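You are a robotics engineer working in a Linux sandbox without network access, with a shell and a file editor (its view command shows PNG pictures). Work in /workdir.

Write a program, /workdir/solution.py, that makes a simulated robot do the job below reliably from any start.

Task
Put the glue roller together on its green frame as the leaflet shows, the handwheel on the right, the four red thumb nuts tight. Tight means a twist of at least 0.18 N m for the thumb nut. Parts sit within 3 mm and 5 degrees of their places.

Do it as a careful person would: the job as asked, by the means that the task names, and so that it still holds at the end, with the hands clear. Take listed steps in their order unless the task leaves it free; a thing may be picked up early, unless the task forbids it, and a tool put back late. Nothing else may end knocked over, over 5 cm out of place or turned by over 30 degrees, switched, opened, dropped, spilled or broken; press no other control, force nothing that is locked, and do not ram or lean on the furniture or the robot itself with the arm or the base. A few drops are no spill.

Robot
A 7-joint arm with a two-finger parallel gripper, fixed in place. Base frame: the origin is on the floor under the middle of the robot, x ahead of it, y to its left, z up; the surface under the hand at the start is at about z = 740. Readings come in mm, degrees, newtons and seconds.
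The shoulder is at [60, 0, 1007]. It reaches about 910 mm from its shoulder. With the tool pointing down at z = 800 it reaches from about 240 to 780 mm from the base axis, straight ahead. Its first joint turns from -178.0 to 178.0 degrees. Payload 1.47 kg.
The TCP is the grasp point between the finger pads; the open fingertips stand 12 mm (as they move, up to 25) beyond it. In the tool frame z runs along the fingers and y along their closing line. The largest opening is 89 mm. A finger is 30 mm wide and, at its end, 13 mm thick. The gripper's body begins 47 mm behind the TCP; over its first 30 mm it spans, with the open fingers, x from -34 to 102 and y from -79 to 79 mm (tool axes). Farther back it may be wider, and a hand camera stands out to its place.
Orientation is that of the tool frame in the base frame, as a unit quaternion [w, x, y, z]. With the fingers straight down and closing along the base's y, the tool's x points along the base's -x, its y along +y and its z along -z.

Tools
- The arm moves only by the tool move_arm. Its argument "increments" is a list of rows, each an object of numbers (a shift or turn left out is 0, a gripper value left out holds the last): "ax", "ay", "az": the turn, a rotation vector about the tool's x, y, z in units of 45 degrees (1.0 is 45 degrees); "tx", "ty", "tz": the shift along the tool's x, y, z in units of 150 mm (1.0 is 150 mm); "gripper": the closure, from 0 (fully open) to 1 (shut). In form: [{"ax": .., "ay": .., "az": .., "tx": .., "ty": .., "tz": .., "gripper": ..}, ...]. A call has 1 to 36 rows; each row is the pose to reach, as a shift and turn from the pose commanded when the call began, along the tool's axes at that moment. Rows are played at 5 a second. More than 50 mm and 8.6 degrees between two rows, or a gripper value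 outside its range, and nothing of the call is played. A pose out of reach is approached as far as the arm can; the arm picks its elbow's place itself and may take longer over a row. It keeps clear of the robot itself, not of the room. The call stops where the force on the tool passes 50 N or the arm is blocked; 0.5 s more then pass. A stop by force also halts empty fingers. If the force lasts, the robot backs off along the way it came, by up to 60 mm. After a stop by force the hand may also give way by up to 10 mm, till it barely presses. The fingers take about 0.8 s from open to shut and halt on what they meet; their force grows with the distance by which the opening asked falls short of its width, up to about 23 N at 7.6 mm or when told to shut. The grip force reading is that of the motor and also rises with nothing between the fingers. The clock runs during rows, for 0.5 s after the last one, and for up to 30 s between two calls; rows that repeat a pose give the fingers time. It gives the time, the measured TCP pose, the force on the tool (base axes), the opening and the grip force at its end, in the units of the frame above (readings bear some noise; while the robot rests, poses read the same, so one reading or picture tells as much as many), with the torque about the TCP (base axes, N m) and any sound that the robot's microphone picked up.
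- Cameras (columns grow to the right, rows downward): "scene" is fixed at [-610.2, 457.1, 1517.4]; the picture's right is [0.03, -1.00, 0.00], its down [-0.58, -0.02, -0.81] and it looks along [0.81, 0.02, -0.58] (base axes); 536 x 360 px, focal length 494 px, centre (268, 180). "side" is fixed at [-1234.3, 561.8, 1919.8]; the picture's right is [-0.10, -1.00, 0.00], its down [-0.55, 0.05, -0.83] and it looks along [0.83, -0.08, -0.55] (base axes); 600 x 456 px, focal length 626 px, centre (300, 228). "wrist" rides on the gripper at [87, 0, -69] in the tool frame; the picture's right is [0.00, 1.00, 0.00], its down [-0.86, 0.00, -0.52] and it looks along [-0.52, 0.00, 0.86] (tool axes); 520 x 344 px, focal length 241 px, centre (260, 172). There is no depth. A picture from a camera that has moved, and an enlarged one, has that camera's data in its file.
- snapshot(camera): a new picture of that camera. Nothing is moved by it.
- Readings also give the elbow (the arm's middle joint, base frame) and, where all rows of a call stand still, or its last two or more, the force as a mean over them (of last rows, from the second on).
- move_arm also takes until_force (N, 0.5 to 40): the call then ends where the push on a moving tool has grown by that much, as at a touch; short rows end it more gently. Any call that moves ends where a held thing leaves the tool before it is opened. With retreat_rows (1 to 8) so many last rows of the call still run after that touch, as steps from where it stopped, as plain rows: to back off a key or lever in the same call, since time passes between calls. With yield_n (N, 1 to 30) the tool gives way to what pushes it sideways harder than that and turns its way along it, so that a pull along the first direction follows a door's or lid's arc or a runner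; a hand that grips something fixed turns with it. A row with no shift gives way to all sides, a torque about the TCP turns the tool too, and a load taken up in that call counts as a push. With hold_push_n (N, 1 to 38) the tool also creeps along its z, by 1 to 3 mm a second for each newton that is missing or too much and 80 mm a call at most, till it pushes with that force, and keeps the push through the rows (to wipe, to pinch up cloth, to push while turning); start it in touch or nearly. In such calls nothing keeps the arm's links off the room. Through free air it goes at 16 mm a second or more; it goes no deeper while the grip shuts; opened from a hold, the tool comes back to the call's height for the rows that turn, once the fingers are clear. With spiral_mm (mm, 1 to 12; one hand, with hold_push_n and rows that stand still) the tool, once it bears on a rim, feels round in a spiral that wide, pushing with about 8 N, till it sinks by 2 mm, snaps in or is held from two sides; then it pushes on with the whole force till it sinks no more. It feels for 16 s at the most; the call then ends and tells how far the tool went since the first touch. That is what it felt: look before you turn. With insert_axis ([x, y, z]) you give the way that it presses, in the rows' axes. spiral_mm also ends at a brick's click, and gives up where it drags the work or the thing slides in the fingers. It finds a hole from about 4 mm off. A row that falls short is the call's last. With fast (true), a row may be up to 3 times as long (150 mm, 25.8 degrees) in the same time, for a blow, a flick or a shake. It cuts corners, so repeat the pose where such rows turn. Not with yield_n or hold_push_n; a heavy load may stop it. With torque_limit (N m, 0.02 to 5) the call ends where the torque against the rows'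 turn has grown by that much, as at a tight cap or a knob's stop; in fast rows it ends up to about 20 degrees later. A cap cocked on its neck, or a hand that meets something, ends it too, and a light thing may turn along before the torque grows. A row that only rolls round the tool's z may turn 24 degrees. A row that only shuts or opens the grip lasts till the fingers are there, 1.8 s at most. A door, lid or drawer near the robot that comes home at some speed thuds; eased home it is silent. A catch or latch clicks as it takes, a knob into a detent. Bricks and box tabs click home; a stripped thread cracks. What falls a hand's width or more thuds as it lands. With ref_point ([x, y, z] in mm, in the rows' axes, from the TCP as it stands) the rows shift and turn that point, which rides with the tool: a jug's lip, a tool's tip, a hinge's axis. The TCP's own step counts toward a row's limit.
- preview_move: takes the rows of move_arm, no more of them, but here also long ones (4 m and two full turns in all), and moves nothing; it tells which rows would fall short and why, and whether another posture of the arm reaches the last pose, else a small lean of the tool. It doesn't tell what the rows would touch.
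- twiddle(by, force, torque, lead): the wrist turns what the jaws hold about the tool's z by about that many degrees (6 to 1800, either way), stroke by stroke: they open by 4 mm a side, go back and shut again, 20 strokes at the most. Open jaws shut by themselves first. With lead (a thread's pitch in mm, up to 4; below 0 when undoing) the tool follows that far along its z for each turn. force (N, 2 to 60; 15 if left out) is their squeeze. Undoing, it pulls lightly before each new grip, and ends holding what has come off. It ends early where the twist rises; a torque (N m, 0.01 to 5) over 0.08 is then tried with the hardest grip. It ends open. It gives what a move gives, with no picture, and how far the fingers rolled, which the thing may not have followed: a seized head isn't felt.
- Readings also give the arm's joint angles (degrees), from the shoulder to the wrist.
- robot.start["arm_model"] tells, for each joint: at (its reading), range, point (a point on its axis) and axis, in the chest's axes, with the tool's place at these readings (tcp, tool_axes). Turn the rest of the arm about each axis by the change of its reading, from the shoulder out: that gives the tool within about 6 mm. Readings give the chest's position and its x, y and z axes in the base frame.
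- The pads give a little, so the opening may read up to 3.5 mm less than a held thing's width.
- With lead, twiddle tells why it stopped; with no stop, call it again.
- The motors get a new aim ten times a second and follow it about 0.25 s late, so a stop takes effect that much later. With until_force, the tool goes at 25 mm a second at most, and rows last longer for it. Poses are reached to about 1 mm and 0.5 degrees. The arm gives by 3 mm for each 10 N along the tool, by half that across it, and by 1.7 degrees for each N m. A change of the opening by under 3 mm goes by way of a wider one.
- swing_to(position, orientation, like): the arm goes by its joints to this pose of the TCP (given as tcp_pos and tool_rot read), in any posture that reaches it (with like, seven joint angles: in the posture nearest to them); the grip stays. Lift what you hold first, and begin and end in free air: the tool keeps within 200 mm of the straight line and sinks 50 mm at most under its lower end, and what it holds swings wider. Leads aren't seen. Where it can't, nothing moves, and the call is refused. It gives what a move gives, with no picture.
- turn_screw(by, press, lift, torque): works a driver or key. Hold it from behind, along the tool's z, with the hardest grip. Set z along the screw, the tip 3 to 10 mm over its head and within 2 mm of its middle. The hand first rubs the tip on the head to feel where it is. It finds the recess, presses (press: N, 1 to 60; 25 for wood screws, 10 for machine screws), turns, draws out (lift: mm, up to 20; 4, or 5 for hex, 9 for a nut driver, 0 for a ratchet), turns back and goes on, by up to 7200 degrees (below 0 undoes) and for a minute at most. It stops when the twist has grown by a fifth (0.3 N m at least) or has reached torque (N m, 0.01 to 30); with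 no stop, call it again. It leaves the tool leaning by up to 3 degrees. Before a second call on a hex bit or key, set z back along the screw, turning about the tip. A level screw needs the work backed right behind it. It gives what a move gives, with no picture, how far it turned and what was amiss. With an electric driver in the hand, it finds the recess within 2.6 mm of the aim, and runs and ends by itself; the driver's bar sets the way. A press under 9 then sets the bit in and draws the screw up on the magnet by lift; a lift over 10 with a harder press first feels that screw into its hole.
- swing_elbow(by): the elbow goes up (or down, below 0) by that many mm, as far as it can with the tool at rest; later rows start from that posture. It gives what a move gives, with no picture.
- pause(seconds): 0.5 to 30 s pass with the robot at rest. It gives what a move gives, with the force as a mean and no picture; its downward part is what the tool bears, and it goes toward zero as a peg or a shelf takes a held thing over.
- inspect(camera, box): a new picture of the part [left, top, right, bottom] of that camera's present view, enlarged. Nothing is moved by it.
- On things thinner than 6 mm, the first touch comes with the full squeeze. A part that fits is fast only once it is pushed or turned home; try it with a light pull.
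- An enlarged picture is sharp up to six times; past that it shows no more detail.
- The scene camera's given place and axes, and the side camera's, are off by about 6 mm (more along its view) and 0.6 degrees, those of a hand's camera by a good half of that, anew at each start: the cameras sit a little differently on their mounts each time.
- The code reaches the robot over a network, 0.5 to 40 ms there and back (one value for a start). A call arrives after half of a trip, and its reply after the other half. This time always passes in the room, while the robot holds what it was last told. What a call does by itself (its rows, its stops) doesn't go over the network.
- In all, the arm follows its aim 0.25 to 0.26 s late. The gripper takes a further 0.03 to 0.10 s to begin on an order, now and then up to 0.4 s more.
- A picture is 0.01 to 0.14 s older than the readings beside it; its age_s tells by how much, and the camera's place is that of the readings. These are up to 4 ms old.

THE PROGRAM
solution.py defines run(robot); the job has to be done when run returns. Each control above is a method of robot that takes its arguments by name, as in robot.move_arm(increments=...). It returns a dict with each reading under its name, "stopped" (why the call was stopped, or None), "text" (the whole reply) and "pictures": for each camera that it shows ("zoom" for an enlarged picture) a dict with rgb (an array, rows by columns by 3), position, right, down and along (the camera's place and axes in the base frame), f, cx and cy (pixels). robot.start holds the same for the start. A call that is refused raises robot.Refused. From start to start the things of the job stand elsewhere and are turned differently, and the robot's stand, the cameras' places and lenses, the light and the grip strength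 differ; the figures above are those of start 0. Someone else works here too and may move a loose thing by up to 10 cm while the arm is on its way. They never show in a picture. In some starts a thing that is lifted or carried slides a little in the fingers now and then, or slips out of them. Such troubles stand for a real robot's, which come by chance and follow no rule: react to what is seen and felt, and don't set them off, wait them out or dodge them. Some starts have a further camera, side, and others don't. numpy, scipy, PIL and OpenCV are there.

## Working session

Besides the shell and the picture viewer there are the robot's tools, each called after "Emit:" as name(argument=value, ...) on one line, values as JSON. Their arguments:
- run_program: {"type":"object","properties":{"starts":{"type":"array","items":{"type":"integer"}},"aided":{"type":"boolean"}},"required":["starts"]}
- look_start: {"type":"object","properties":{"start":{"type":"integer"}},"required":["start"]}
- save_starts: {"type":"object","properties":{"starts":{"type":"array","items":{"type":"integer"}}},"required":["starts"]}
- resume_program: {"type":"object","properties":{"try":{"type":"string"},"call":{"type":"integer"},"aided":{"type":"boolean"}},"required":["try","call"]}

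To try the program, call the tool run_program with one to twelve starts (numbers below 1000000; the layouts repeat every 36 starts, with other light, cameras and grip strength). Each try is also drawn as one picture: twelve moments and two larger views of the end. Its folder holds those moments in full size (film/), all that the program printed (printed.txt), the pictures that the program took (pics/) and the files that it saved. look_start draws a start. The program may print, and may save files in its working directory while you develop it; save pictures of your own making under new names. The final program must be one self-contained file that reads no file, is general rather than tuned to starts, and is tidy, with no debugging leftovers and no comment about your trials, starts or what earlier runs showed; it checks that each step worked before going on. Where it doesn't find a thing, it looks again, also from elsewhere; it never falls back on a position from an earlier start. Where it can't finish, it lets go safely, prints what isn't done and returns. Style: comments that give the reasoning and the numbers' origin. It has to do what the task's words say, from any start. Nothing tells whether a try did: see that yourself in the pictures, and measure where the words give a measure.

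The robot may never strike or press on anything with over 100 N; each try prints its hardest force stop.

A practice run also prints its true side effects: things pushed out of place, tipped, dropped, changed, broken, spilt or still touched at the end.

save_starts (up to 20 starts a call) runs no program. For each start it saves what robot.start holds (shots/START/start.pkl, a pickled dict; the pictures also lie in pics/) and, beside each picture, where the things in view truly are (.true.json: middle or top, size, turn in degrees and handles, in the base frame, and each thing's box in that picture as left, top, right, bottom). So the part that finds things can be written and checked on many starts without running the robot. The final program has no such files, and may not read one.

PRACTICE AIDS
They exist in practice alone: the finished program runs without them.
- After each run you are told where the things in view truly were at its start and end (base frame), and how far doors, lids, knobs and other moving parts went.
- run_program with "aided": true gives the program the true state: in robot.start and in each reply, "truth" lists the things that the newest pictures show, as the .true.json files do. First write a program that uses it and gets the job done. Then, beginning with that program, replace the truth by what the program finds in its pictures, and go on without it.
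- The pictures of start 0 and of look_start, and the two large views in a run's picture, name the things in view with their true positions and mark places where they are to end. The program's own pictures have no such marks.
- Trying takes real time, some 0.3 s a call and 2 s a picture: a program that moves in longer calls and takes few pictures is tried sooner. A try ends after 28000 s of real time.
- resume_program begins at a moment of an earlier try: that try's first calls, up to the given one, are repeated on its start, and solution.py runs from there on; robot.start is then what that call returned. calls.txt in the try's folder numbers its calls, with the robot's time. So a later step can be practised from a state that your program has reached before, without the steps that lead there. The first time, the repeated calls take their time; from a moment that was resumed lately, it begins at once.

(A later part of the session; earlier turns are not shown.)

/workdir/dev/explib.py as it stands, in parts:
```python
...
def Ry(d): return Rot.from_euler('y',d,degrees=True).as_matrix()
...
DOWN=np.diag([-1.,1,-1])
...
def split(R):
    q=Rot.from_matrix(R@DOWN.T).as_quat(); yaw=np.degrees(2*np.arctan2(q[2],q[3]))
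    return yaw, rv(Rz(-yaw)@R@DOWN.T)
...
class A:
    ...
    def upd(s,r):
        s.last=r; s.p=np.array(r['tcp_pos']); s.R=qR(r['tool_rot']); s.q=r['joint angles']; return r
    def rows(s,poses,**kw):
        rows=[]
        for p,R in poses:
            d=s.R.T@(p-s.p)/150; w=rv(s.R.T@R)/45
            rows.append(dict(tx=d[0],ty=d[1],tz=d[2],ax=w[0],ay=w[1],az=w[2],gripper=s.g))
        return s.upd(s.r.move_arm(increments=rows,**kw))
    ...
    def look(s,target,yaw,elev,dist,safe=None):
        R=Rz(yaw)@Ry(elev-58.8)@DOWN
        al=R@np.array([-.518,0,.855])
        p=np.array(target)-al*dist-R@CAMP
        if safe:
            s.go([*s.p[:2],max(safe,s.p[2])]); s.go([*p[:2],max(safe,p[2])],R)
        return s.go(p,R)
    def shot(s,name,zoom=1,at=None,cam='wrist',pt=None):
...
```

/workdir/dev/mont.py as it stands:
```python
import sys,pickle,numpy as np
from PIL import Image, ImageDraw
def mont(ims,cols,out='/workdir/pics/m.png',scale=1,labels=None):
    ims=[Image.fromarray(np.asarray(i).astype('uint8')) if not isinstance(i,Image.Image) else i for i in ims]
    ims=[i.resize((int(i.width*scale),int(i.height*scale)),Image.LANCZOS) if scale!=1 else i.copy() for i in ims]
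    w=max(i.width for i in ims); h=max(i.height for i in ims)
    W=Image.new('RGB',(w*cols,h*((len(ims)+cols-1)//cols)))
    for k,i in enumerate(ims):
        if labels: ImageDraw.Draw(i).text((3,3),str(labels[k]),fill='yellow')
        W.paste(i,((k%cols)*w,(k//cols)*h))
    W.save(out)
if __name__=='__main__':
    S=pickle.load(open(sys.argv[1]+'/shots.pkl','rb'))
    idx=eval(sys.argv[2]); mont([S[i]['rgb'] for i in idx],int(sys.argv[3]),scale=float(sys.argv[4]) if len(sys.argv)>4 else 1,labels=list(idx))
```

```bash
cd /workdir; cat > dev/geo.py <<'E'
import numpy as np, cv2
from scipy.spatial.transform import Rotation as Rot
from scipy.ndimage import gaussian_filter1d
def Rv(w): return Rot.from_rotvec(w,degrees=True).as_matrix()
def rv(R): return Rot.from_matrix(R).as_rotvec(degrees=True)
def Rz(d): return Rv([0,0,d])
def pose(p=(0,0,0),R=None):
    T=np.eye(4); T[:3,3]=p
    if R is not None: T[:3,:3]=R
    return T
def app(T,P): return np.asarray(P,float)@T[:3,:3].T+T[:3,3]
inv=np.linalg.inv
class Prism:
    def __init__(s,outline,lo,hi,axis=2,smooth=False):
        o=np.array(outline,float); n=len(o); order=np.roll([0,1,2],axis+1)
        s.v=np.vstack([np.c_[o,np.full(n,z)] for z in (lo,hi)])[:,order]
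        e=np.roll(o,-1,0)-o
        side=np.c_[e[:,1],-e[:,0],np.zeros(n)]/np.linalg.norm(e,axis=1)[:,None]
        s.n=np.vstack([side,[[0,0,-1],[0,0,1]]])[:,order]
        s.d=(s.v@s.n.T).max(0)
        s.edges=[]
        for i in range(n):
            j=(i+1)%n
            s.edges+=[(i,j,i,n,0),(i+n,j+n,i,n+1,0),(j,j+n,i,j,smooth)]
def box(x,y,z):
    (x0,x1),(y0,y1),(z0,z1)=[sorted(a) if np.ndim(a) else (-a,a) for a in (x,y,z)]
    return Prism([(x0,y0),(x1,y0),(x1,y1),(x0,y1)],z0,z1)
def ngon(c,r,n,ph=0):
    a=np.arange(n)*2*np.pi/n+ph; return np.c_[np.cos(a),np.sin(a)]*r+c
def cyl(c,r,span,axis=2,n=None):
    n=n or (32 if r>10 else 16)
    return Prism(ngon(c,r,n),*sorted(span),axis,True)
class Shape:
    def __init__(s,solids,holes=(),step=2.0):
        s.solids=solids; s.holes=holes
        s.n=np.vstack([b.n for b in solids]); s.d=np.concatenate([b.d for b in solids])
        s.first=np.cumsum([0]+[len(b.d) for b in solids[:-1]])
        V=[];rows=[];k=0
        for b in solids:
            for i,j,f,g,sm in b.edges:
                m=max(1,int(np.linalg.norm(b.v[i]-b.v[j])/step))
                for t in (np.arange(m)+.5)/m: rows.append([k+i,k+j,t,sm,*b.n[f],*b.n[g],0])
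            V.append(b.v); k+=len(b.v)
        for x,y,z,r in holes:
            V.append(np.c_[ngon((x,y),r,24),np.full(24,z)])
            for i in range(24): rows.append([k+i,k+(i+1)%24,.5,0,0,0,1,0,0,1,1])
            k+=24
        s.V=np.vstack(V); r=np.array(rows)
        a,b,t=r[:,0].astype(int),r[:,1].astype(int),r[:,2:3]
        P=s.V[a]*(1-t)+s.V[b]*t; n1,n2=r[:,4:7],r[:,7:10]
        cnt=sum(s.inside(P+.05*d).astype(int) for d in (n1-n2*1.5,n2-n1*1.5,n1+n2))
        cnt=np.where(np.abs((n1*n2).sum(1))>.2,2*s.inside(P+.05*(n1+n2)),cnt)
        keep=(cnt==0)|((cnt==2)&(np.abs((n1*n2).sum(1))<.2))|(r[:,10]>0)
        s.a,s.b,s.t=a[keep],b[keep],t[keep]
        s.P,s.n1,s.n2,s.smooth=P[keep],n1[keep],n2[keep],r[keep,3]>0
        s.concave=(cnt==2)[keep]
        T=s.V[s.b]-s.V[s.a]; s.T=T/np.linalg.norm(T,axis=1)[:,None]
    def inside(s,P):
        return (np.maximum.reduceat(P@s.n.T-s.d,s.first,axis=1)<0).any(1)
    def hides(s,eye,P,slack=.4):
        D=P-eye; L=np.linalg.norm(D,axis=1); den=(D/L[:,None])@s.n.T
        den[np.abs(den)<1e-9]=1e-9
        t=(s.d-.02-s.n@eye)/den
        t0=np.maximum.reduceat(np.where(den<0,t,0),s.first,axis=1)
        t1=np.minimum.reduceat(np.where(den>0,t,1e9),s.first,axis=1)
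        return ((t0<t1)&(t0<L[:,None]-slack)).any(1)
    def seen(s,eye):
        v=eye-s.P; f1=(s.n1*v).sum(1)>0; f2=(s.n2*v).sum(1)>0
        i=np.flatnonzero(np.where(s.smooth,f1!=f2,f1|f2|s.concave))
        return i[~s.hides(eye,s.P[i])]
class View:
    def __init__(s,p):
        s.rgb=p['rgb']; s.img=p['rgb'].astype(np.float32)
        U,_,Vt=np.linalg.svd(np.c_[p['right'],p['down'],p['along']])
        s.given=pose(p['position'],U@Vt); s.f=p['f']; s.c=np.array([p['cx'],p['cy']])-.5
        s.T=s.given
    def project(s,P,T=None):
        T=s.T if T is None else T
        Q=(P-T[:3,3])@T[:3,:3]
        return Q[:,:2]/np.maximum(Q[:,2:],1)*s.f+s.c
def find_edges(view,uv,nrm,reach):
    k=np.arange(-int(2*reach)-5,int(2*reach)+6)*.5
    tan=nrm[:,::-1]*[1,-1]; prof=0
    for o in (-1.5,0,1.5):
        g=(uv[:,None]+o*tan[:,None]+k[None,:,None]*nrm[:,None]).astype(np.float32)
        prof=prof+cv2.remap(view.img,g[...,0],g[...,1],cv2.INTER_LINEAR,borderMode=cv2.BORDER_REPLICATE)/3
    g=np.linalg.norm(gaussian_filter1d(prof,1.4,axis=1,order=1,mode='nearest'),axis=2)*2
    mid=g[:,1:-1]; peak=(mid>=g[:,:-2])&(mid>g[:,2:])&(np.abs(k[1:-1])<=reach)
    j=np.argmax(peak*mid/(mid+8)*np.exp(-(k[1:-1]/reach)**2),axis=1)+1; i=np.arange(len(uv))
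    a,b,c=g[i,j-1],g[i,j],g[i,j+1]
    off=k[j]+.25*np.clip((a-c)/np.minimum(a-2*b+c,-1e-6),-1,1)
    return off,b*peak[i,j-1]
def samples(view,shape,T,others=()):
    eye=view.T[:3,3]; i=shape.seen(app(inv(T),eye)); P=app(T,shape.P[i])
    uv=view.project(P); h,w=view.rgb.shape[:2]
    ok=(uv>4).all(1)&(uv<[w-5,h-5]).all(1)
    for sh,To in others:
        Ti=inv(To); ok&=~sh.hides(app(Ti,eye),app(Ti,P))
    d=view.project(P+shape.T[i]@T[:3,:3].T)-uv; L=np.linalg.norm(d,axis=1)
    ok&=L>.25*view.f/np.linalg.norm(P-eye,axis=1)
    d=d/np.maximum(L,1e-9)[:,None]
    return i[ok],uv[ok],d[ok][:,::-1]*[1,-1]
def overlay(view,items,scale=2,others=()):
    im=cv2.resize(view.rgb,None,fx=scale,fy=scale,interpolation=cv2.INTER_CUBIC)
    for sh,T in items:
        i,uv,n=samples(view,sh,T,others)
        for q in (uv+.5)*scale-.5: cv2.circle(im,(int(round(q[0]*8)),int(round(q[1]*8))),6,(255,0,255),-1,cv2.LINE_AA,3)
    return im
E
cat > dev/pfit.py <<'E'
import sys; sys.path.insert(0,'/workdir/dev')
from geo import *
import pickle
from mont import mont
np.set_printoptions(suppress=True,precision=2,linewidth=170)
def d6(x): return pose(x[:3],Rv(x[3:]))
def verts(solids,holes):
    return np.vstack([b.v for b in solids]+[np.c_[ngon((x,y),r,24),np.full(24,z)] for x,y,z,r in holes])
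def pfit(views,build,par,free,T0,E=np.zeros(6),fitE=False,dof=(0,1,5),reaches=(10,7,5,3,2,2,1.5),step=2,perview=False):
    par=dict(par); T=T0.copy(); E=E.copy()
    for reach in reaches:
        sh=Shape(*build(**par),step=step); obs=[]
        for v in views:
            v.T=v.given@d6(E)
            i,uv,n=samples(v,sh,T); off,st=find_edges(v,uv,n,reach)
            ok=st>1.0; obs.append((v,i[ok],(uv+n*off[:,None])[ok],n[ok],st[ok]/(st[ok]+6)))
        def res(x):
            p=dict(par); p.update({k:par[k]+x[j] for j,k in enumerate(free)})
            V=verts(*build(**p)); P=V[sh.a]*(1-sh.t)+V[sh.b]*sh.t
            y=np.zeros(6); y[list(dof)]=x[len(free):len(free)+len(dof)]
            P=app(T@d6(y),P); e=E+x[-6:] if fitE else E
            return np.concatenate([((v.project(P[i],v.given@d6(e))-q)*n).sum(1) for v,i,q,n,w in obs])
        N=len(free)+len(dof)+6*fitE; x=np.zeros(N); r0=res(x)
        J=np.array([(res(np.eye(N)[j]*.01)-r0)/.01 for j in range(N)]).T
        w0=np.concatenate([o[4] for o in obs])
        for it in range(8):
            r=r0+J@x; w=w0/(1+(r/(reach/4))**2)**2
            H=J.T@(J*w[:,None])+np.eye(N)*1.0; x=-np.linalg.solve(H,J.T@(w*r0))
        for j,k in enumerate(free): par[k]+=x[j]
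        y=np.zeros(6); y[list(dof)]=x[len(free):len(free)+len(dof)]; T=T@d6(y)
        if fitE: E+=x[-6:]
    sd=np.sqrt(np.diag(inv(H)))
    print('n',len(r),'med',np.median(np.abs(r)).round(2),'E',E,'T',T[:3,3],rv(T[:3,:3]))
    print(' '.join(f'{k}={par[k]:.2f}'+('?' if sd[j]>.3 else '') for j,k in enumerate(free)))
    for v in views: v.T=v.given@d6(E)
    return par,T,E,Shape(*build(**par),step=step)
def frame(px=108,py0=-112,py1=56,pz=8,xi=80,xo=92,yi=13,yo=46,zt=143,sx=86,sy=33,sz=168,sr=3,cx=42,cy=-80,cr=8,cz=58,nr=3,nz=64,sill=20,ch=2,wx=74,wy0=24,wy1=27,wy2=34,wy3=37,wz0=36,wz1=39,wz2=64,lx=45,ly0=30.5,ly1=34.5,ll=7,lz=16,ex0=70,ex1=74,el=10):
    s=[box(px,(py0,py1),(0,pz))]
    for a in (-1,1):
        s+=[box((a*xi,a*xo),yo,(pz,sill)),cyl((a*cx,cy),cr,(pz,cz)),cyl((a*cx,cy),nr,(cz,nz))]
        s+=[box((a*wx,a*xi),(wy0,wy1),(wz0,wz2)),box((a*wx,a*xi),(wy2,wy3),(wz0,wz2)),box((a*wx,a*xi),(wy1,wy2),(wz0,wz1)),box((a*ex0,a*ex1),el,(pz,lz))]
        for b in (-1,1):
            s+=[box((a*xi,a*xo),(b*yi,b*yo),(sill,zt)),cyl((a*sx,b*sy),sr,(zt,sz)),box((a*lx-ll,a*lx+ll),(b*ly0,b*ly1),(pz,lz))]
    return s,[]
import inspect
def defaults(f): return {k:v.default for k,v in inspect.signature(f).parameters.items()}
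E
python3 - <<'E'
exec(open('dev/pfit.py').read())
S=pickle.load(open('runs/005_start4/shots.pkl','rb'))
V=[View(p) for p in S]
T0=pose([467,495,740],Rz(-45))@pose([0,-120,0])
par=defaults(frame)
vs=V[:12]+[V[33]]
par,T,E,sh=pfit(vs,frame,par,[],T0,fitE=True,dof=(0,1,2,5),reaches=(12,10,8,6))
par,T,E,sh=pfit(vs,frame,par,'px py0 py1 xi xo yi yo zt sx sy sz cx cy cr cz sill'.split(),T,E,fitE=True,dof=(0,1,2,5),reaches=(8,6,5,4,3,2,2))
pickle.dump((par,T,E),open('/tmp/fr.pkl','wb'))
mont([overlay(V[i],[(sh,T)],1.5)[::-1,::-1] for i in (2,9,5,33)],2)
E
```

```text
n 21676 med 0.85 E [ 0.48  1.32 -1.06 -0.2   0.14  0.29] T [382.66 409.21 742.06] [  0.     0.   -45.21]

n 20403 med 0.35 E [ 0.04  1.01  1.61 -0.3   0.21  0.19] T [382.53 409.31 743.71] [  0.     0.   -45.08]
px=107.88 py0=-111.23 py1=55.13 xi=79.14 xo=90.89 yi=12.53 yo=46.82 zt=140.40 sx=85.15 sy=32.96 sz=165.62 cx=42.08 cy=-79.91 cr=7.86 cz=56.36 sill=25.19
```

View /workdir/pics/m.png

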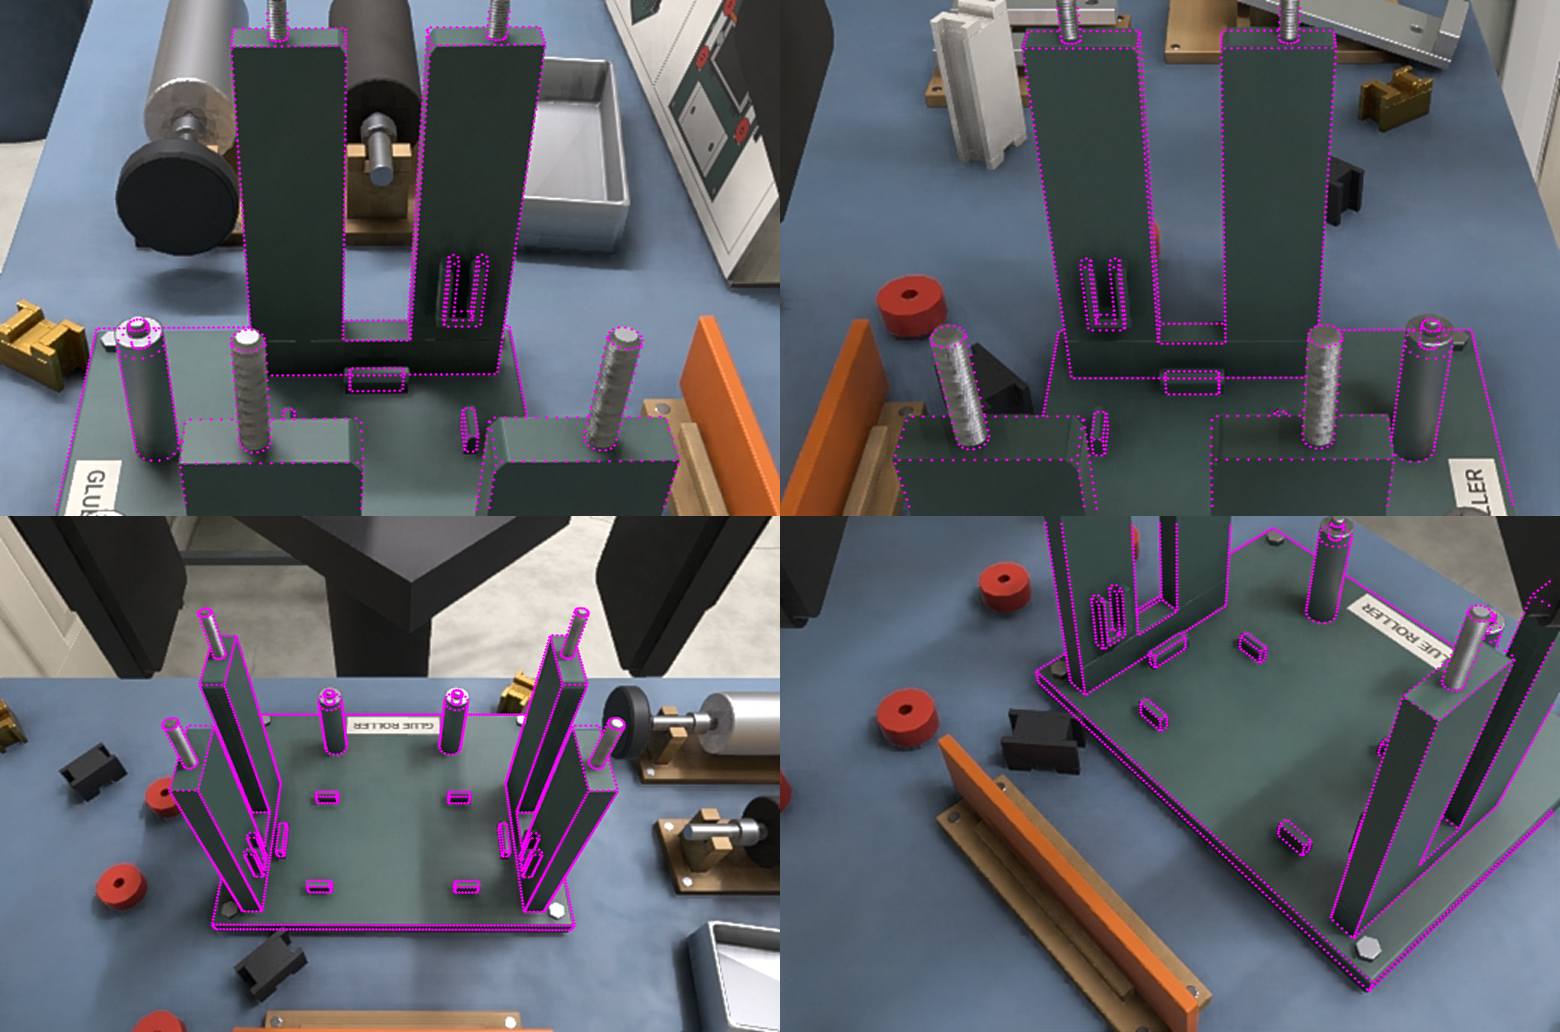

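```bash
cd /workdir; python3 - <<'E'
exec(open('dev/pfit.py').read())
S=pickle.load(open('runs/005_start4/shots.pkl','rb'))
V=[View(p) for p in S]
par,T,E=pickle.load(open('/tmp/fr.pkl','rb'))
vs=V[:12]+[V[i] for i in (12,13,14,30,31,32,33,35)]
par.update(pz=10,sill=27,zt=143,sz=168,cz=59,nz=65,wz0=39,wz1=42,wz2=67,lz=18,wy0=23,wy3=38); T[2,3]=741
par,T,E,sh=pfit(vs,frame,par,'px py0 py1 pz xi xo yi yo zt sx sy sz cx cy cr cz sill'.split(),T,E,fitE=True,dof=(0,1,2,5),reaches=(4,4,3,3,3,3,2,2,2,2))
par,T,E,sh=pfit(vs,frame,par,[k for k in par if k!='ch'],T,E,fitE=True,dof=(0,1,2,3,4,5),reaches=(3,3,2,2,2,2,2,2,1.5,1.5))
pickle.dump((par,T,E),open('/tmp/fr2.pkl','wb'))
for v in vs[:12]:
    pfit([v],frame,par,[],T,E,dof=(0,1,2),reaches=(3,2,1.5))
E
```

```text
n 22407 med 0.36 E [-0.    0.93  1.03 -0.32  0.22  0.19] T [382.55 409.3  739.68] [  0.     0.   -45.06]
px=107.68 py0=-111.52 py1=55.46 pz=12.05 xi=79.25 xo=91.04 yi=12.56 yo=46.88 zt=144.57 sx=85.22 sy=33.00 sz=169.28 cx=42.11 cy=-80.04 cr=7.87 cz=60.24 sill=29.51
n 21961 med 0.29 E [-0.13  1.12  0.98 -0.29  0.25  0.19] T [382.62 409.18 740.49] [ -0.06  -0.07 -45.05]
px=107.75 py0=-111.47 py1=55.64 pz=11.35 xi=79.29 xo=91.06 yi=12.58 yo=46.88 zt=143.76 sx=85.20 sy=33.09 sz=168.59 sr=2.85 cx=42.10 cy=-80.07 cr=7.89 cz=59.55 nr=3.71 nz=65.30 sill=28.74 wx=72.24 wy0=21.13 wy1=25.24 wy2=31.89 wy3=35.99 wz0=41.41 wz1=40.75? wz2=67.00 lx=45.07 ly0=29.89 ly1=34.62 ll=7.85 lz=17.25 ex0=69.03 ex1=74.37 el=11.81
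n 2084 med 0.21 E [-0.13  1.12  0.98 -0.29  0.25  0.19] T [382.64 409.17 740.5 ] [ -0.06  -0.07 -45.05]

n 1794 med 0.21 E [-0.13  1.12  0.98 -0.29  0.25  0.19] T [382.49 409.21 740.24] [ -0.06  -0.07 -45.05]

n 1030 med 0.25 E [-0.13  1.12  0.98 -0.29  0.25  0.19] T [382.7  409.04 740.46] [ -0.06  -0.07 -45.05]

n 456 med 0.16 E [-0.13  1.12  0.98 -0.29  0.25  0.19] T [382.75 408.98 740.54] [ -0.06  -0.07 -45.05]

n 2049 med 0.23 E [-0.13  1.12  0.98 -0.29  0.25  0.19] T [382.75 409.17 740.46] [ -0.06  -0.07 -45.05]

n 2058 med 0.22 E [-0.13  1.12  0.98 -0.29  0.25  0.19] T [382.46 409.31 740.55] [ -0.06  -0.07 -45.05]

n 1763 med 0.22 E [-0.13  1.12  0.98 -0.29  0.25  0.19] T [382.77 409.02 740.67] [ -0.06  -0.07 -45.05]

n 2028 med 0.26 E [-0.13  1.12  0.98 -0.29  0.25  0.19] T [382.55 409.21 740.78] [ -0.06  -0.07 -45.05]

n 1772 med 0.23 E [-0.13  1.12  0.98 -0.29  0.25  0.19] T [382.74 409.37 740.61] [ -0.06  -0.07 -45.05]

n 1004 med 0.37 E [-0.13  1.12  0.98 -0.29  0.25  0.19] T [382.42 409.55 741.21] [ -0.06  -0.07 -45.05]

n 434 med 0.24 E [-0.13  1.12  0.98 -0.29  0.25  0.19] T [382.29 409.67 741.45] [ -0.06  -0.07 -45.05]

n 2071 med 0.24 E [-0.13  1.12  0.98 -0.29  0.25  0.19] T [382.75 409.02 740.77] [ -0.06  -0.07 -45.05]
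```

```bash
cd /workdir; cat >> dev/pfit.py <<'E'
def block(h=20,bx=10,by=17,gx=6.5,cy=12,ny=6.5,top=5,bot=0):
    s=[]
    for a in (-1,1):
        s+=[box((a*gx,a*bx),by,(bot,h-top))]
        for z in ([(h-top,h)] if top else [])+([(0,bot)] if bot else []):
            s+=[box(gx,(a*ny,a*cy),z)]+[box((b*gx,b*bx),(a*ny,a*by),z) for b in (-1,1)]
    return s+[box(gx,cy,(bot,h-top))],[]
def nut(r=13.5,z0=4,h=17,hr=3.3,ph=0): return [Prism(ngon((0,0),r,12,np.radians(ph)),z0,h,2,True)],[(0,0,h,hr)]
def feed(x=66,y=27,t=8,xi=56,h=20,hx=42,hy=0,hr=4.3): return [box(x,y,(0,t)),box((xi,x),y,(t,h)),box((-xi,-x),y,(t,h))],[(hx,hy,t,hr),(-hx,hy,t,hr)]
def bridge(x=10,y=47,h=9,hy=33,hr=4.2): return [box(x,y,(0,h))],[(0,hy,h,hr),(0,-hy,h,hr)]
def wiper(x=78,y=3,h=34): return [box(x,y,(0,h))],[]
def trough(x=68,y=29,h=28,w=2.5,f=2): return [box(x,y,(0,f))]+[b for a in (-1,1) for b in (box(x,(a*y,a*(y-w)),(f,h)),box((a*x,a*(x-w)),y-w,(f,h)))],[]
def steel(r=22,L=60,c0=66,c1=74,cr=9,sr=6,s0=101,w0=111,w1=125,wr=26):
    return [cyl((0,0),r,(-L,L),0),cyl((0,0),cr,(c0,c1),0),cyl((0,0),cr,(-c0,-c1),0),cyl((0,0),sr,(-s0,w0),0),cyl((0,0),wr,(w0,w1),0)],[]
def rubber(r=22,L=60,c0=66,c1=74,cr=9,sr=6,s0=101):
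    return [cyl((0,0),r,(-L,L),0),cyl((0,0),cr,(c0,c1),0),cyl((0,0),cr,(-c0,-c1),0),cyl((0,0),sr,(-s0,s0),0)],[]
E
python3 - <<'E'
exec(open('dev/pfit.py').read())
S=pickle.load(open('runs/005_start4/shots.pkl','rb'))
V=[View(p) for p in S]
par,TF,E=pickle.load(open('/tmp/fr2.pkl','rb'))
out=[]
def go(ids,f,c,yaw,free,dof=(0,1,2,5),R=np.eye(3),show=0,**kw):
    print(f.__name__)
    p=defaults(f); p.update(kw); T=pose(np.array(c)+[.8,-.9,0.3],Rz(yaw)@R); vs=[V[i] for i in ids]
    p,T,_,sh=pfit(vs,f,p,[],T,E,dof=dof,reaches=(14,10,8,6),step=1)
    p,T,_,sh=pfit(vs,f,p,free.split(),T,E,dof=dof,reaches=(10,8,6,5,4,3,3,2),step=1)
    out.append(overlay(vs[show],[(sh,T)],1)[::-1,::-1])
go((12,13,14),block,(216,387,740),102,'bx by gx cy ny top',dof=(0,1,2,5))
go((15,16,17),block,(494,218,740),94,'bx by gx cy ny bot',h=22,top=0,bot=5,dof=(0,1,2,5))
go((18,19,20),block,(647,299,740),23,'bx by gx cy ny top bot',h=74,top=5,bot=5,show=2)
go((21,22,23),nut,(553,405,740),153,'r z0 hr')
go((24,25,26),feed,(596,77,756),30,'x y t xi h hx hy hr',dof=range(6),R=Rv([0,-12,0]))
go((27,28,29),bridge,(689,244,757),-45,'x y h hy hr',show=2)
go((30,31,32,33),wiper,(467,495,748),-45,'x y')
go((34,35,39,40,41),trough,(278,648,740),-53,'x y w f')
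go((36,37,38,39,40,41),steel,(135-8.5,543+8.5,778),-45,'r L c0 c1 cr sr s0 w0 w1 wr',dof=(0,1,2,4,5),show=1)
go((36,37,38,39,40,41),rubber,(188,612,778),-45,'r L c0 c1 cr sr s0',dof=(0,1,2,4,5),show=4)
mont(out,3)
E
```

```text
block
n 975 med 0.96 E [-0.13  1.12  0.98 -0.29  0.25  0.19] T [217.16 386.29 739.28] [  0.     0.   101.35]

n 898 med 0.35 E [-0.13  1.12  0.98 -0.29  0.25  0.19] T [217.16 386.2  739.15] [  0.     0.   101.54]
bx=9.69 by=16.84 gx=6.54 cy=11.84 ny=6.52 top=5.50
block
n 764 med 0.75 E [-0.13  1.12  0.98 -0.29  0.25  0.19] T [494.27 217.31 739.47] [ 0.   0.  93.9]

n 733 med 0.31 E [-0.13  1.12  0.98 -0.29  0.25  0.19] T [494.19 217.41 739.28] [ 0.    0.   93.93]
bx=9.78 by=16.92 gx=6.45 cy=11.91 ny=5.73 bot=5.53
block
n 1662 med 0.55 E [-0.13  1.12  0.98 -0.29  0.25  0.19] T [647.47 297.67 739.5 ] [ 0.    0.   22.64]

n 1609 med 0.3 E [-0.13  1.12  0.98 -0.29  0.25  0.19] T [647.56 297.74 739.47] [ 0.    0.   22.59]
bx=9.78 by=16.93 gx=6.39 cy=11.94 ny=6.56 top=6.22 bot=4.39?
nut
n 430 med 0.48 E [-0.13  1.12  0.98 -0.29  0.25  0.19] T [553.91 404.62 739.51] [  0.     0.   151.76]

n 475 med 0.33 E [-0.13  1.12  0.98 -0.29  0.25  0.19] T [553.9  404.6  739.48] [  0.     0.   152.05]
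r=13.55 z0=4.85 hr=3.35
feed
n 2347 med 1.23 E [-0.13  1.12  0.98 -0.29  0.25  0.19] T [600.13  76.88 757.29] [ -3.98 -13.35  28.76]

n 2295 med 0.2 E [-0.13  1.12  0.98 -0.29  0.25  0.19] T [599.78  77.65 760.79] [  5.79 -10.88  29.78]
x=65.53 y=26.86 t=0.04 xi=54.49 h=14.13 hx=42.02 hy=0.00 hr=4.74
bridge
n 1110 med 0.28 E [-0.13  1.12  0.98 -0.29  0.25  0.19] T [690.18 242.93 756.32] [  0.     0.   -45.06]

n 1086 med 0.17 E [-0.13  1.12  0.98 -0.29  0.25  0.19] T [690.14 242.9  756.44] [  0.     0.   -45.06]
x=9.90 y=46.87 h=8.78 hy=33.06 hr=4.06
wiper
n 2237 med 0.52 E [-0.13  1.12  0.98 -0.29  0.25  0.19] T [467.39 493.88 747.  ] [  0.     0.   -45.04]

n 2207 med 0.19 E [-0.13  1.12  0.98 -0.29  0.25  0.19] T [467.46 494.   747.47] [  0.     0.   -45.04]
x=77.90 y=2.74
trough
n 5343 med 0.64 E [-0.13  1.12  0.98 -0.29  0.25  0.19] T [278.75 646.9  738.73] [  0.     0.   -53.05]

n 5062 med 0.32 E [-0.13  1.12  0.98 -0.29  0.25  0.19] T [278.47 646.75 738.93] [  0.     0.   -53.06]
x=67.31 y=28.37 w=1.62 f=1.89
steel
n 5003 med 0.74 E [-0.13  1.12  0.98 -0.29  0.25  0.19] T [127.64 550.15 777.06] [  0.15   0.36 -45.23]

n 4684 med 0.32 E [-0.13  1.12  0.98 -0.29  0.25  0.19] T [127.54 550.32 777.32] [ -0.09  -0.23 -45.01]
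r=22.02 L=55.53 c0=63.37 c1=73.09 cr=7.97 sr=4.93 s0=101.00 w0=111.66 w1=125.10 wr=24.44
rubber
n 3558 med 0.79 E [-0.13  1.12  0.98 -0.29  0.25  0.19] T [188.86 611.47 777.58] [ -0.25  -0.61 -45.27]

n 3469 med 0.28 E [-0.13  1.12  0.98 -0.29  0.25  0.19] T [188.85 611.54 777.51] [ -0.07  -0.16 -45.03]
r=21.97 L=55.36 c0=63.20 c1=73.17 cr=7.99 sr=5.05 s0=101.09
```

View /workdir/pics/m.png

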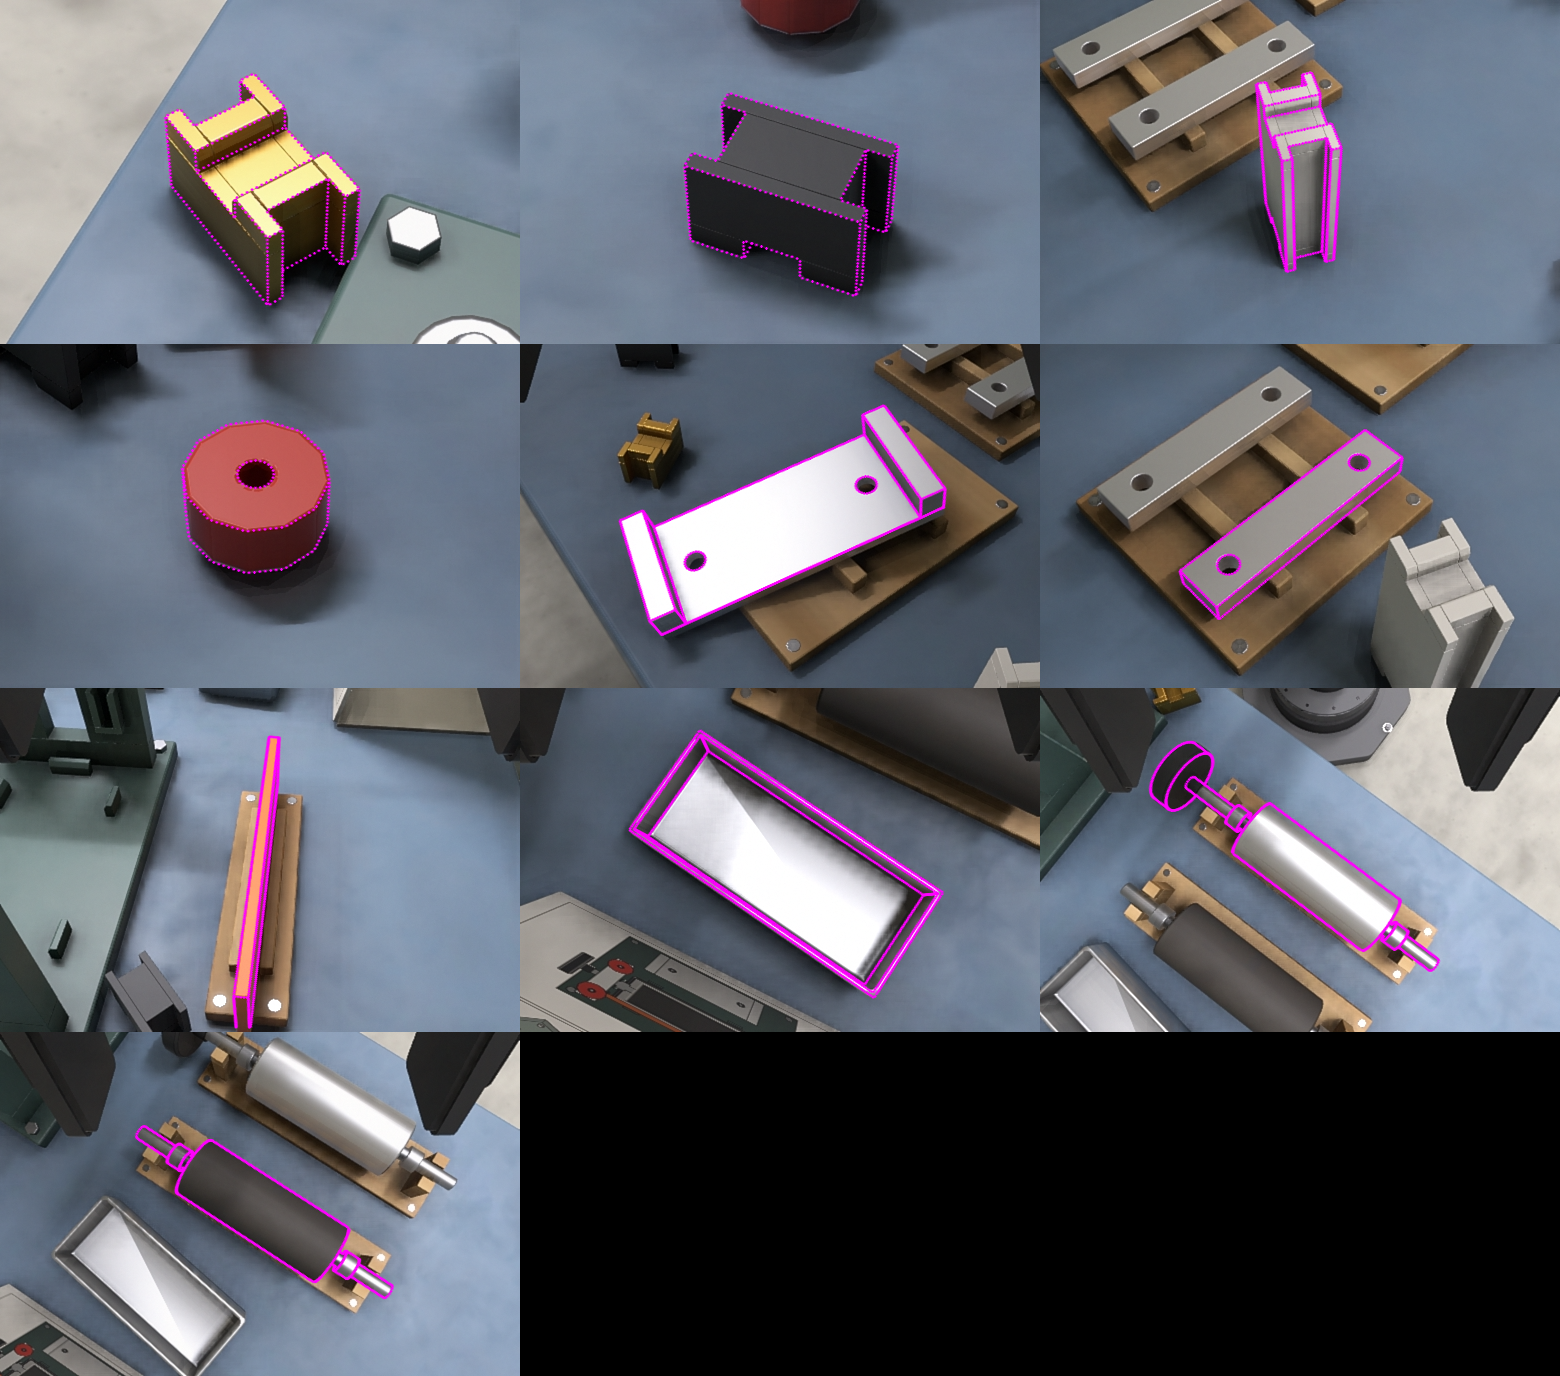

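```bash
cd /workdir
cat > dev/e1.py <<'E'
def run(robot):
    a=A(robot)
    T=robot.start['truth']
    w=[t for t in T if t['name']=='orange wiper bar'][0]
    B=Rz(w['yaw']); o=np.array([w['centre'][0],w['centre'][1],740.])+B@[0,-120,0]; Y=w['yaw']
    W=lambda x,y,z:o+B@np.array([x,y,z])
    c=robot.start['pictures']['scene']; 
    # gripper seen square-on by the scene camera
    p=np.array([50,450,1150.]); d=p+[0,0,60]-c['position']; d/=np.linalg.norm(d)
    az=np.degrees(np.arctan2(d[1],d[0])); el=np.degrees(np.arcsin(-d[2]))
    R0=Rz(az)@Ry(el)@DOWN
    a.go(p,R0@Rz(180))
    for g in (0,.35,.78,1):
        a.go(p,g=g,hold=8); a.shot('g',4,cam='scene',pt=a.p-a.R[:,2]*35); a.shot('gw')
    a.go(p,R0@Rz(90),g=.78); a.shot('g',4,cam='scene',pt=a.p-a.R[:,2]*35+a.R[:,0]*20);a.shot('g',2,cam='scene',pt=a.p-a.R[:,2]*100)
    a.go(p,g=0,hold=8); a.shot('g',4,cam='scene',pt=a.p-a.R[:,2]*35+a.R[:,0]*20)
    for g in np.arange(.1,1.01,.1): a.go(p,g=float(min(g,1)),hold=5); print(g,a.last['finger_gap'],a.last['gripper_force'])
    a.g=0
    a.look(W(-85,0,144),Y+180,30,200,safe=1000); a.shot('d',3)
    a.look(W(-75,28,58),Y+180,45,260); a.shot('d',6)
    a.look(W(-75,28,58),Y+200,70,260); a.shot('d',6)
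    a.look(W(85,0,144),Y+270,40,200); a.shot('d',5)
    a.look(W(42,-80,60),Y+190,40,220,safe=1000); a.shot('d',6)
    a.look(W(-60,-15,15),Y+200,55,300); a.shot('d',5)
    print('precision')
    p=W(85,0,260); R=Rz(Y+270)@DOWN
    a.go(p,R)
    for i in range(4): a.go(p,R)
    for d in ([.3,0,0],[.3,0,0],[.3,0,0],[-.3,0,0],[-.3,0,0],[0,.5,0],[0,.5,0],[0,-.5,0],[0,0,-1],[0,0,-1],[0,0,1],[0,0,-20],[0,0,-20],[0,0,20],[0,0,20]):
        p0=a.p; a.go(a.p+d); print(d,a.p-p0)
    for i in range(3): a.upd(robot.pause(seconds=1)); print(a.p)
    print(a.last['text'])
E
cat dev/explib.py dev/e1.py > solution.py
```

```text
(no output)
```

Emit:
run_program(starts=[4], aided=true)

```text
start 4: the program ran to its end; ended at 96 s after 68 calls; force stops 0; side effects: none; picture: runs/006_start4/film.png
truly, at the start (base frame, mm): steel glue roller middle [135.0, 543.0, 778.0], turned -45.0 degrees; rubber roller middle [188.0, 612.0, 778.0], turned -45.0 degrees; glue trough middle [278.0, 648.0, 754.0], turned -53.0 degrees; feed table middle [598.0, 78.0, 766.0], turned 30.0 degrees; orange wiper bar middle [467.0, 495.0, 765.0], turned -45.0 degrees; brass bearing block middle [216.0, 387.0, 750.0], turned 102.0 degrees; white spacer block middle [686.0, -16.0, 777.0], turned -168.0 degrees; black bearing block middle [486.0, 416.0, 751.0], turned 88.0 degrees; bridge bar middle [689.0, 244.0, 761.0], turned -45.0 degrees; brass bearing block middle [523.0, 127.0, 750.0], turned -8.0 degrees; white spacer block middle [647.0, 299.0, 777.0], turned 23.0 degrees; black bearing block middle [494.0, 218.0, 751.0], turned 94.0 degrees; bridge bar middle [725.0, 208.0, 761.0], turned -45.0 degrees; thumb nut middle [468.0, 274.0, 748.0], turned 48.0 degrees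; thumb nut middle [523.0, 312.0, 748.0], turned 49.0 degrees; thumb nut middle [553.0, 405.0, 748.0], turned 153.0 degrees
truly, at the end (base frame, mm): steel glue roller middle [135.0, 543.0, 778.0], turned -45.0 degrees; rubber roller middle [188.0, 612.0, 778.0], turned -45.0 degrees; glue trough middle [278.0, 648.0, 754.0], turned -53.0 degrees; feed table middle [598.0, 78.0, 766.0], turned 30.0 degrees; orange wiper bar middle [467.0, 495.0, 765.0], turned -45.0 degrees; brass bearing block middle [216.0, 387.0, 750.0], turned 102.0 degrees; white spacer block middle [686.0, -16.0, 777.0], turned -168.0 degrees; black bearing block middle [486.0, 416.0, 751.0], turned 88.0 degrees; bridge bar middle [689.0, 244.0, 761.0], turned -45.0 degrees; brass bearing block middle [523.0, 127.0, 750.0], turned -8.0 degrees; white spacer block middle [647.0, 299.0, 777.0], turned 23.0 degrees; black bearing block middle [494.0, 218.0, 751.0], turned 94.0 degrees; bridge bar middle [725.0, 208.0, 761.0], turned -45.0 degrees; thumb nut middle [468.0, 274.0, 748.0], turned 48.0 degrees; thumb nut middle [523.0, 312.0, 748.0], turned 49.0 degrees; thumb nut middle [553.0, 405.0, 748.0], turned 153.0 degrees
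 1.3] [0. 0. 0.] [33.4, 8.2, 9.6, 101.6, -1.4, 70.1, -1.5] [-0.2, 1.1, -0.5] 88.7
[0.3, 0, 0] [1.2 0.  1.3]
go [ 443.5  349.7 1000.5] err [-0.3  0.   0.1] [0. 0. 0.] [33.4, 8.2, 9.6, 101.6, -1.4, 70.1, -1.5] [-0.1, 0.5, -0.1] 88.7
[0.3, 0, 0] [0.  0.  0.1]
go [ 442.9  349.7 1000.6] err [0.3 0.  0. ] [0. 0. 0.] [33.4, 8.2, 9.6, 101.6, -1.4, 70.1, -1.5] [0.2, -0.5, 0.1] 88.7
[-0.3, 0, 0] [0. 0. 0.]
go [ 442.9  349.7 1000.6] err [0.3 0.  0. ] [0. 0. 0.] [33.4, 8.2, 9.6, 101.6, -1.4, 70.1, -1.5] [0.2, -0.3, -0.2] 88.7
[-0.3, 0, 0] [0. 0. 0.]
go [ 443.2  350.2 1000.6] err [-0.3  0.7 -0.2] [0. 0. 0.] [33.5, 8.3, 9.6, 101.5, -1.4, 70.1, -1.3] [-0.2, 0.2, 0.0] 88.7
[0, 0.5, 0] [-0.3  1.2 -0.2]
go [ 442.9  351.4 1000.4] err [-0.1  0.3  0.3] [0. 0. 0.] [33.6, 8.4, 9.7, 101.4, -1.4, 70.1, -1.2] [0.9, -1.2, -0.4] 88.7
[0, 0.5, 0] [-0.1  0.8  0.3]
go [ 442.8  351.2 1000.7] err [ 0.  -0.3 -0.1] [0. 0. 0.] [33.5, 8.3, 9.6, 101.5, -1.4, 70.1, -1.3] [-0.4, -0.9, 0.5] 88.7
[0, -0.5, 0] [ 0.  -0.8 -0.1]
go [442.8 350.9 999.6] err [ 0.2 -0.1 -0.2] [0. 0. 0.] [33.5, 8.3, 9.6, 101.6, -1.4, 69.9, -1.3] [-0.3, 0.2, 0.2] 88.7
[0, 0, -1] [ 0.2 -0.1 -1.2]
go [443.  350.8 998.4] err [0.  0.  0.1] [0. 0. 0.] [33.5, 8.4, 9.6, 101.8, -1.4, 69.8, -1.3] [0.0, 0.1, 0.3] 88.7
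[0, 0, -1] [ 0.   0.  -0.9]
go [443.  350.8 999.5] err [ 0.8  0.1 -1. ] [0. 0. 0.] [33.5, 8.5, 9.6, 101.5, -1.4, 69.8, -1.4] [-0.2, -0.7, 0.1] 88.7
[0, 0, 1] [0.8 0.1 0. ]
go [443.8 350.9 978.5] err [-1.1  0.3 -0.2] [0. 0. 0.] [33.5, 9.0, 9.7, 104.3, -1.5, 66.6, -1.2] [0.3, 0.0, -0.2] 88.7
[0, 0, -20] [ -1.1   0.3 -20.2]
go [442.7 351.2 958.3] err [-0.9 -1.2  1.6] [0. 0. 0.] [33.4, 9.5, 9.7, 106.8, -1.7, 63.7, -1.1] [0.6, -0.4, 0.2] 88.7
[0, 0, -20] [ -0.9  -1.2 -18.4]
go [441.8 350.  979.9] err [ 1.6  0.6 -0.8] [0. 0. 0.] [33.3, 9.0, 9.8, 104.2, -1.6, 66.8, -1.3] [-0.4, -0.1, -0.2] 88.7
[0, 0, 20] [ 1.6  0.6 19.2]
go [443.4 350.6 999.1] err [0.9 0.3 1.8] [0. 0. 0.] [33.2, 8.6, 9.9, 101.1, -1.5, 70.2, -1.4] [0.9, -0.1, -0.2] 88.7
[0, 0, 20] [ 0.9  0.3 21.8]
[ 444.3  351.  1000.9]
[ 444.3  351.  1000.9]
[ 444.3  351.  1000.9]
time: 96.4
tcp_pos: [444.3, 351.0, 1000.9]
tool_rot: [-0.002, 0.924, 0.381, 0.001]
contact_force: [-0.3, -0.1, 0.3]
mean force: [0.11, -0.04, 0.02]
wrist_torque: [0.0, -0.04, 0.0]
finger_gap: 88.7
gripper_force: 0.1
joint angles: [33.2, 8.6, 9.9, 101.1, -1.5, 70.2, -1.4]
elbow: [133.3, 56.2, 1292.0]
chest position: [-0.1, 0.0, 1007.1]
chest axes: [[1.0, 0.0, 0.0], [0.0, 1.0, 0.0], [0.0, 0.0, 1.0]]
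```

```bash
cd /workdir; grep -v '^go' runs/006_start4/printed.txt | head -12; grep -A6 precision runs/006_start4/printed.txt | cut -c1-100; python3 - <<'E'
import sys; sys.path.insert(0,'dev')
from mont import *
S=pickle.load(open('runs/006_start4/shots.pkl','rb'))
mont([S[i]['rgb'] for i in (0,2,4,8,9,10,3,5,7)]+[S[i]['rgb'][::-1,::-1] for i in range(11,17)],3)
E
```

```text
0.1 79.5 0.0
0.2 70.8 0.1
0.30000000000000004 61.9 0.1
0.4 53.7 0.1
0.5 44.7 0.1
0.6 35.6 0.0
0.7000000000000001 26.9 0.1
0.8 17.5 0.2
0.9 9.7 0.2
1.0 0.0 22.8
precision
[0.3, 0, 0] [-0.2  0.  -1.4]
precision
go [ 442.3  350.  1000. ] err [ 1.45 -1.04 -2.1 ] [-0.32 -0.13  0.08] [33.6, 8.4, 9.5, 101.7, -1.8, 
go [ 442.3  350.  1000. ] err [-0.05  0.46 -0.2 ] [ 0.06  0.15 -0.28] [33.5, 8.2, 9.6, 101.7, -1.4, 
go [ 442.3  350.  1000. ] err [-0.25 -0.14  0.7 ] [ 0.45 -0.19  0.23] [33.4, 8.4, 9.6, 101.3, -1.1, 
go [ 442.3  350.  1000. ] err [ 0.65 -0.04  0.6 ] [-0.32 -0.13 -0.28] [33.6, 8.4, 9.6, 101.3, -1.8, 
go [ 442.3  350.  1000. ] err [-0.05 -0.34  0.6 ] [0.17 0.19 0.18] [33.5, 8.0, 9.6, 101.8, -1.3, 70.
go [ 442.5  349.7 1000.6] err [-0.5  0.  -1.4] [0. 0. 0.] [33.5, 8.1, 9.6, 102.0, -1.3, 69.9, -1.4] 
```

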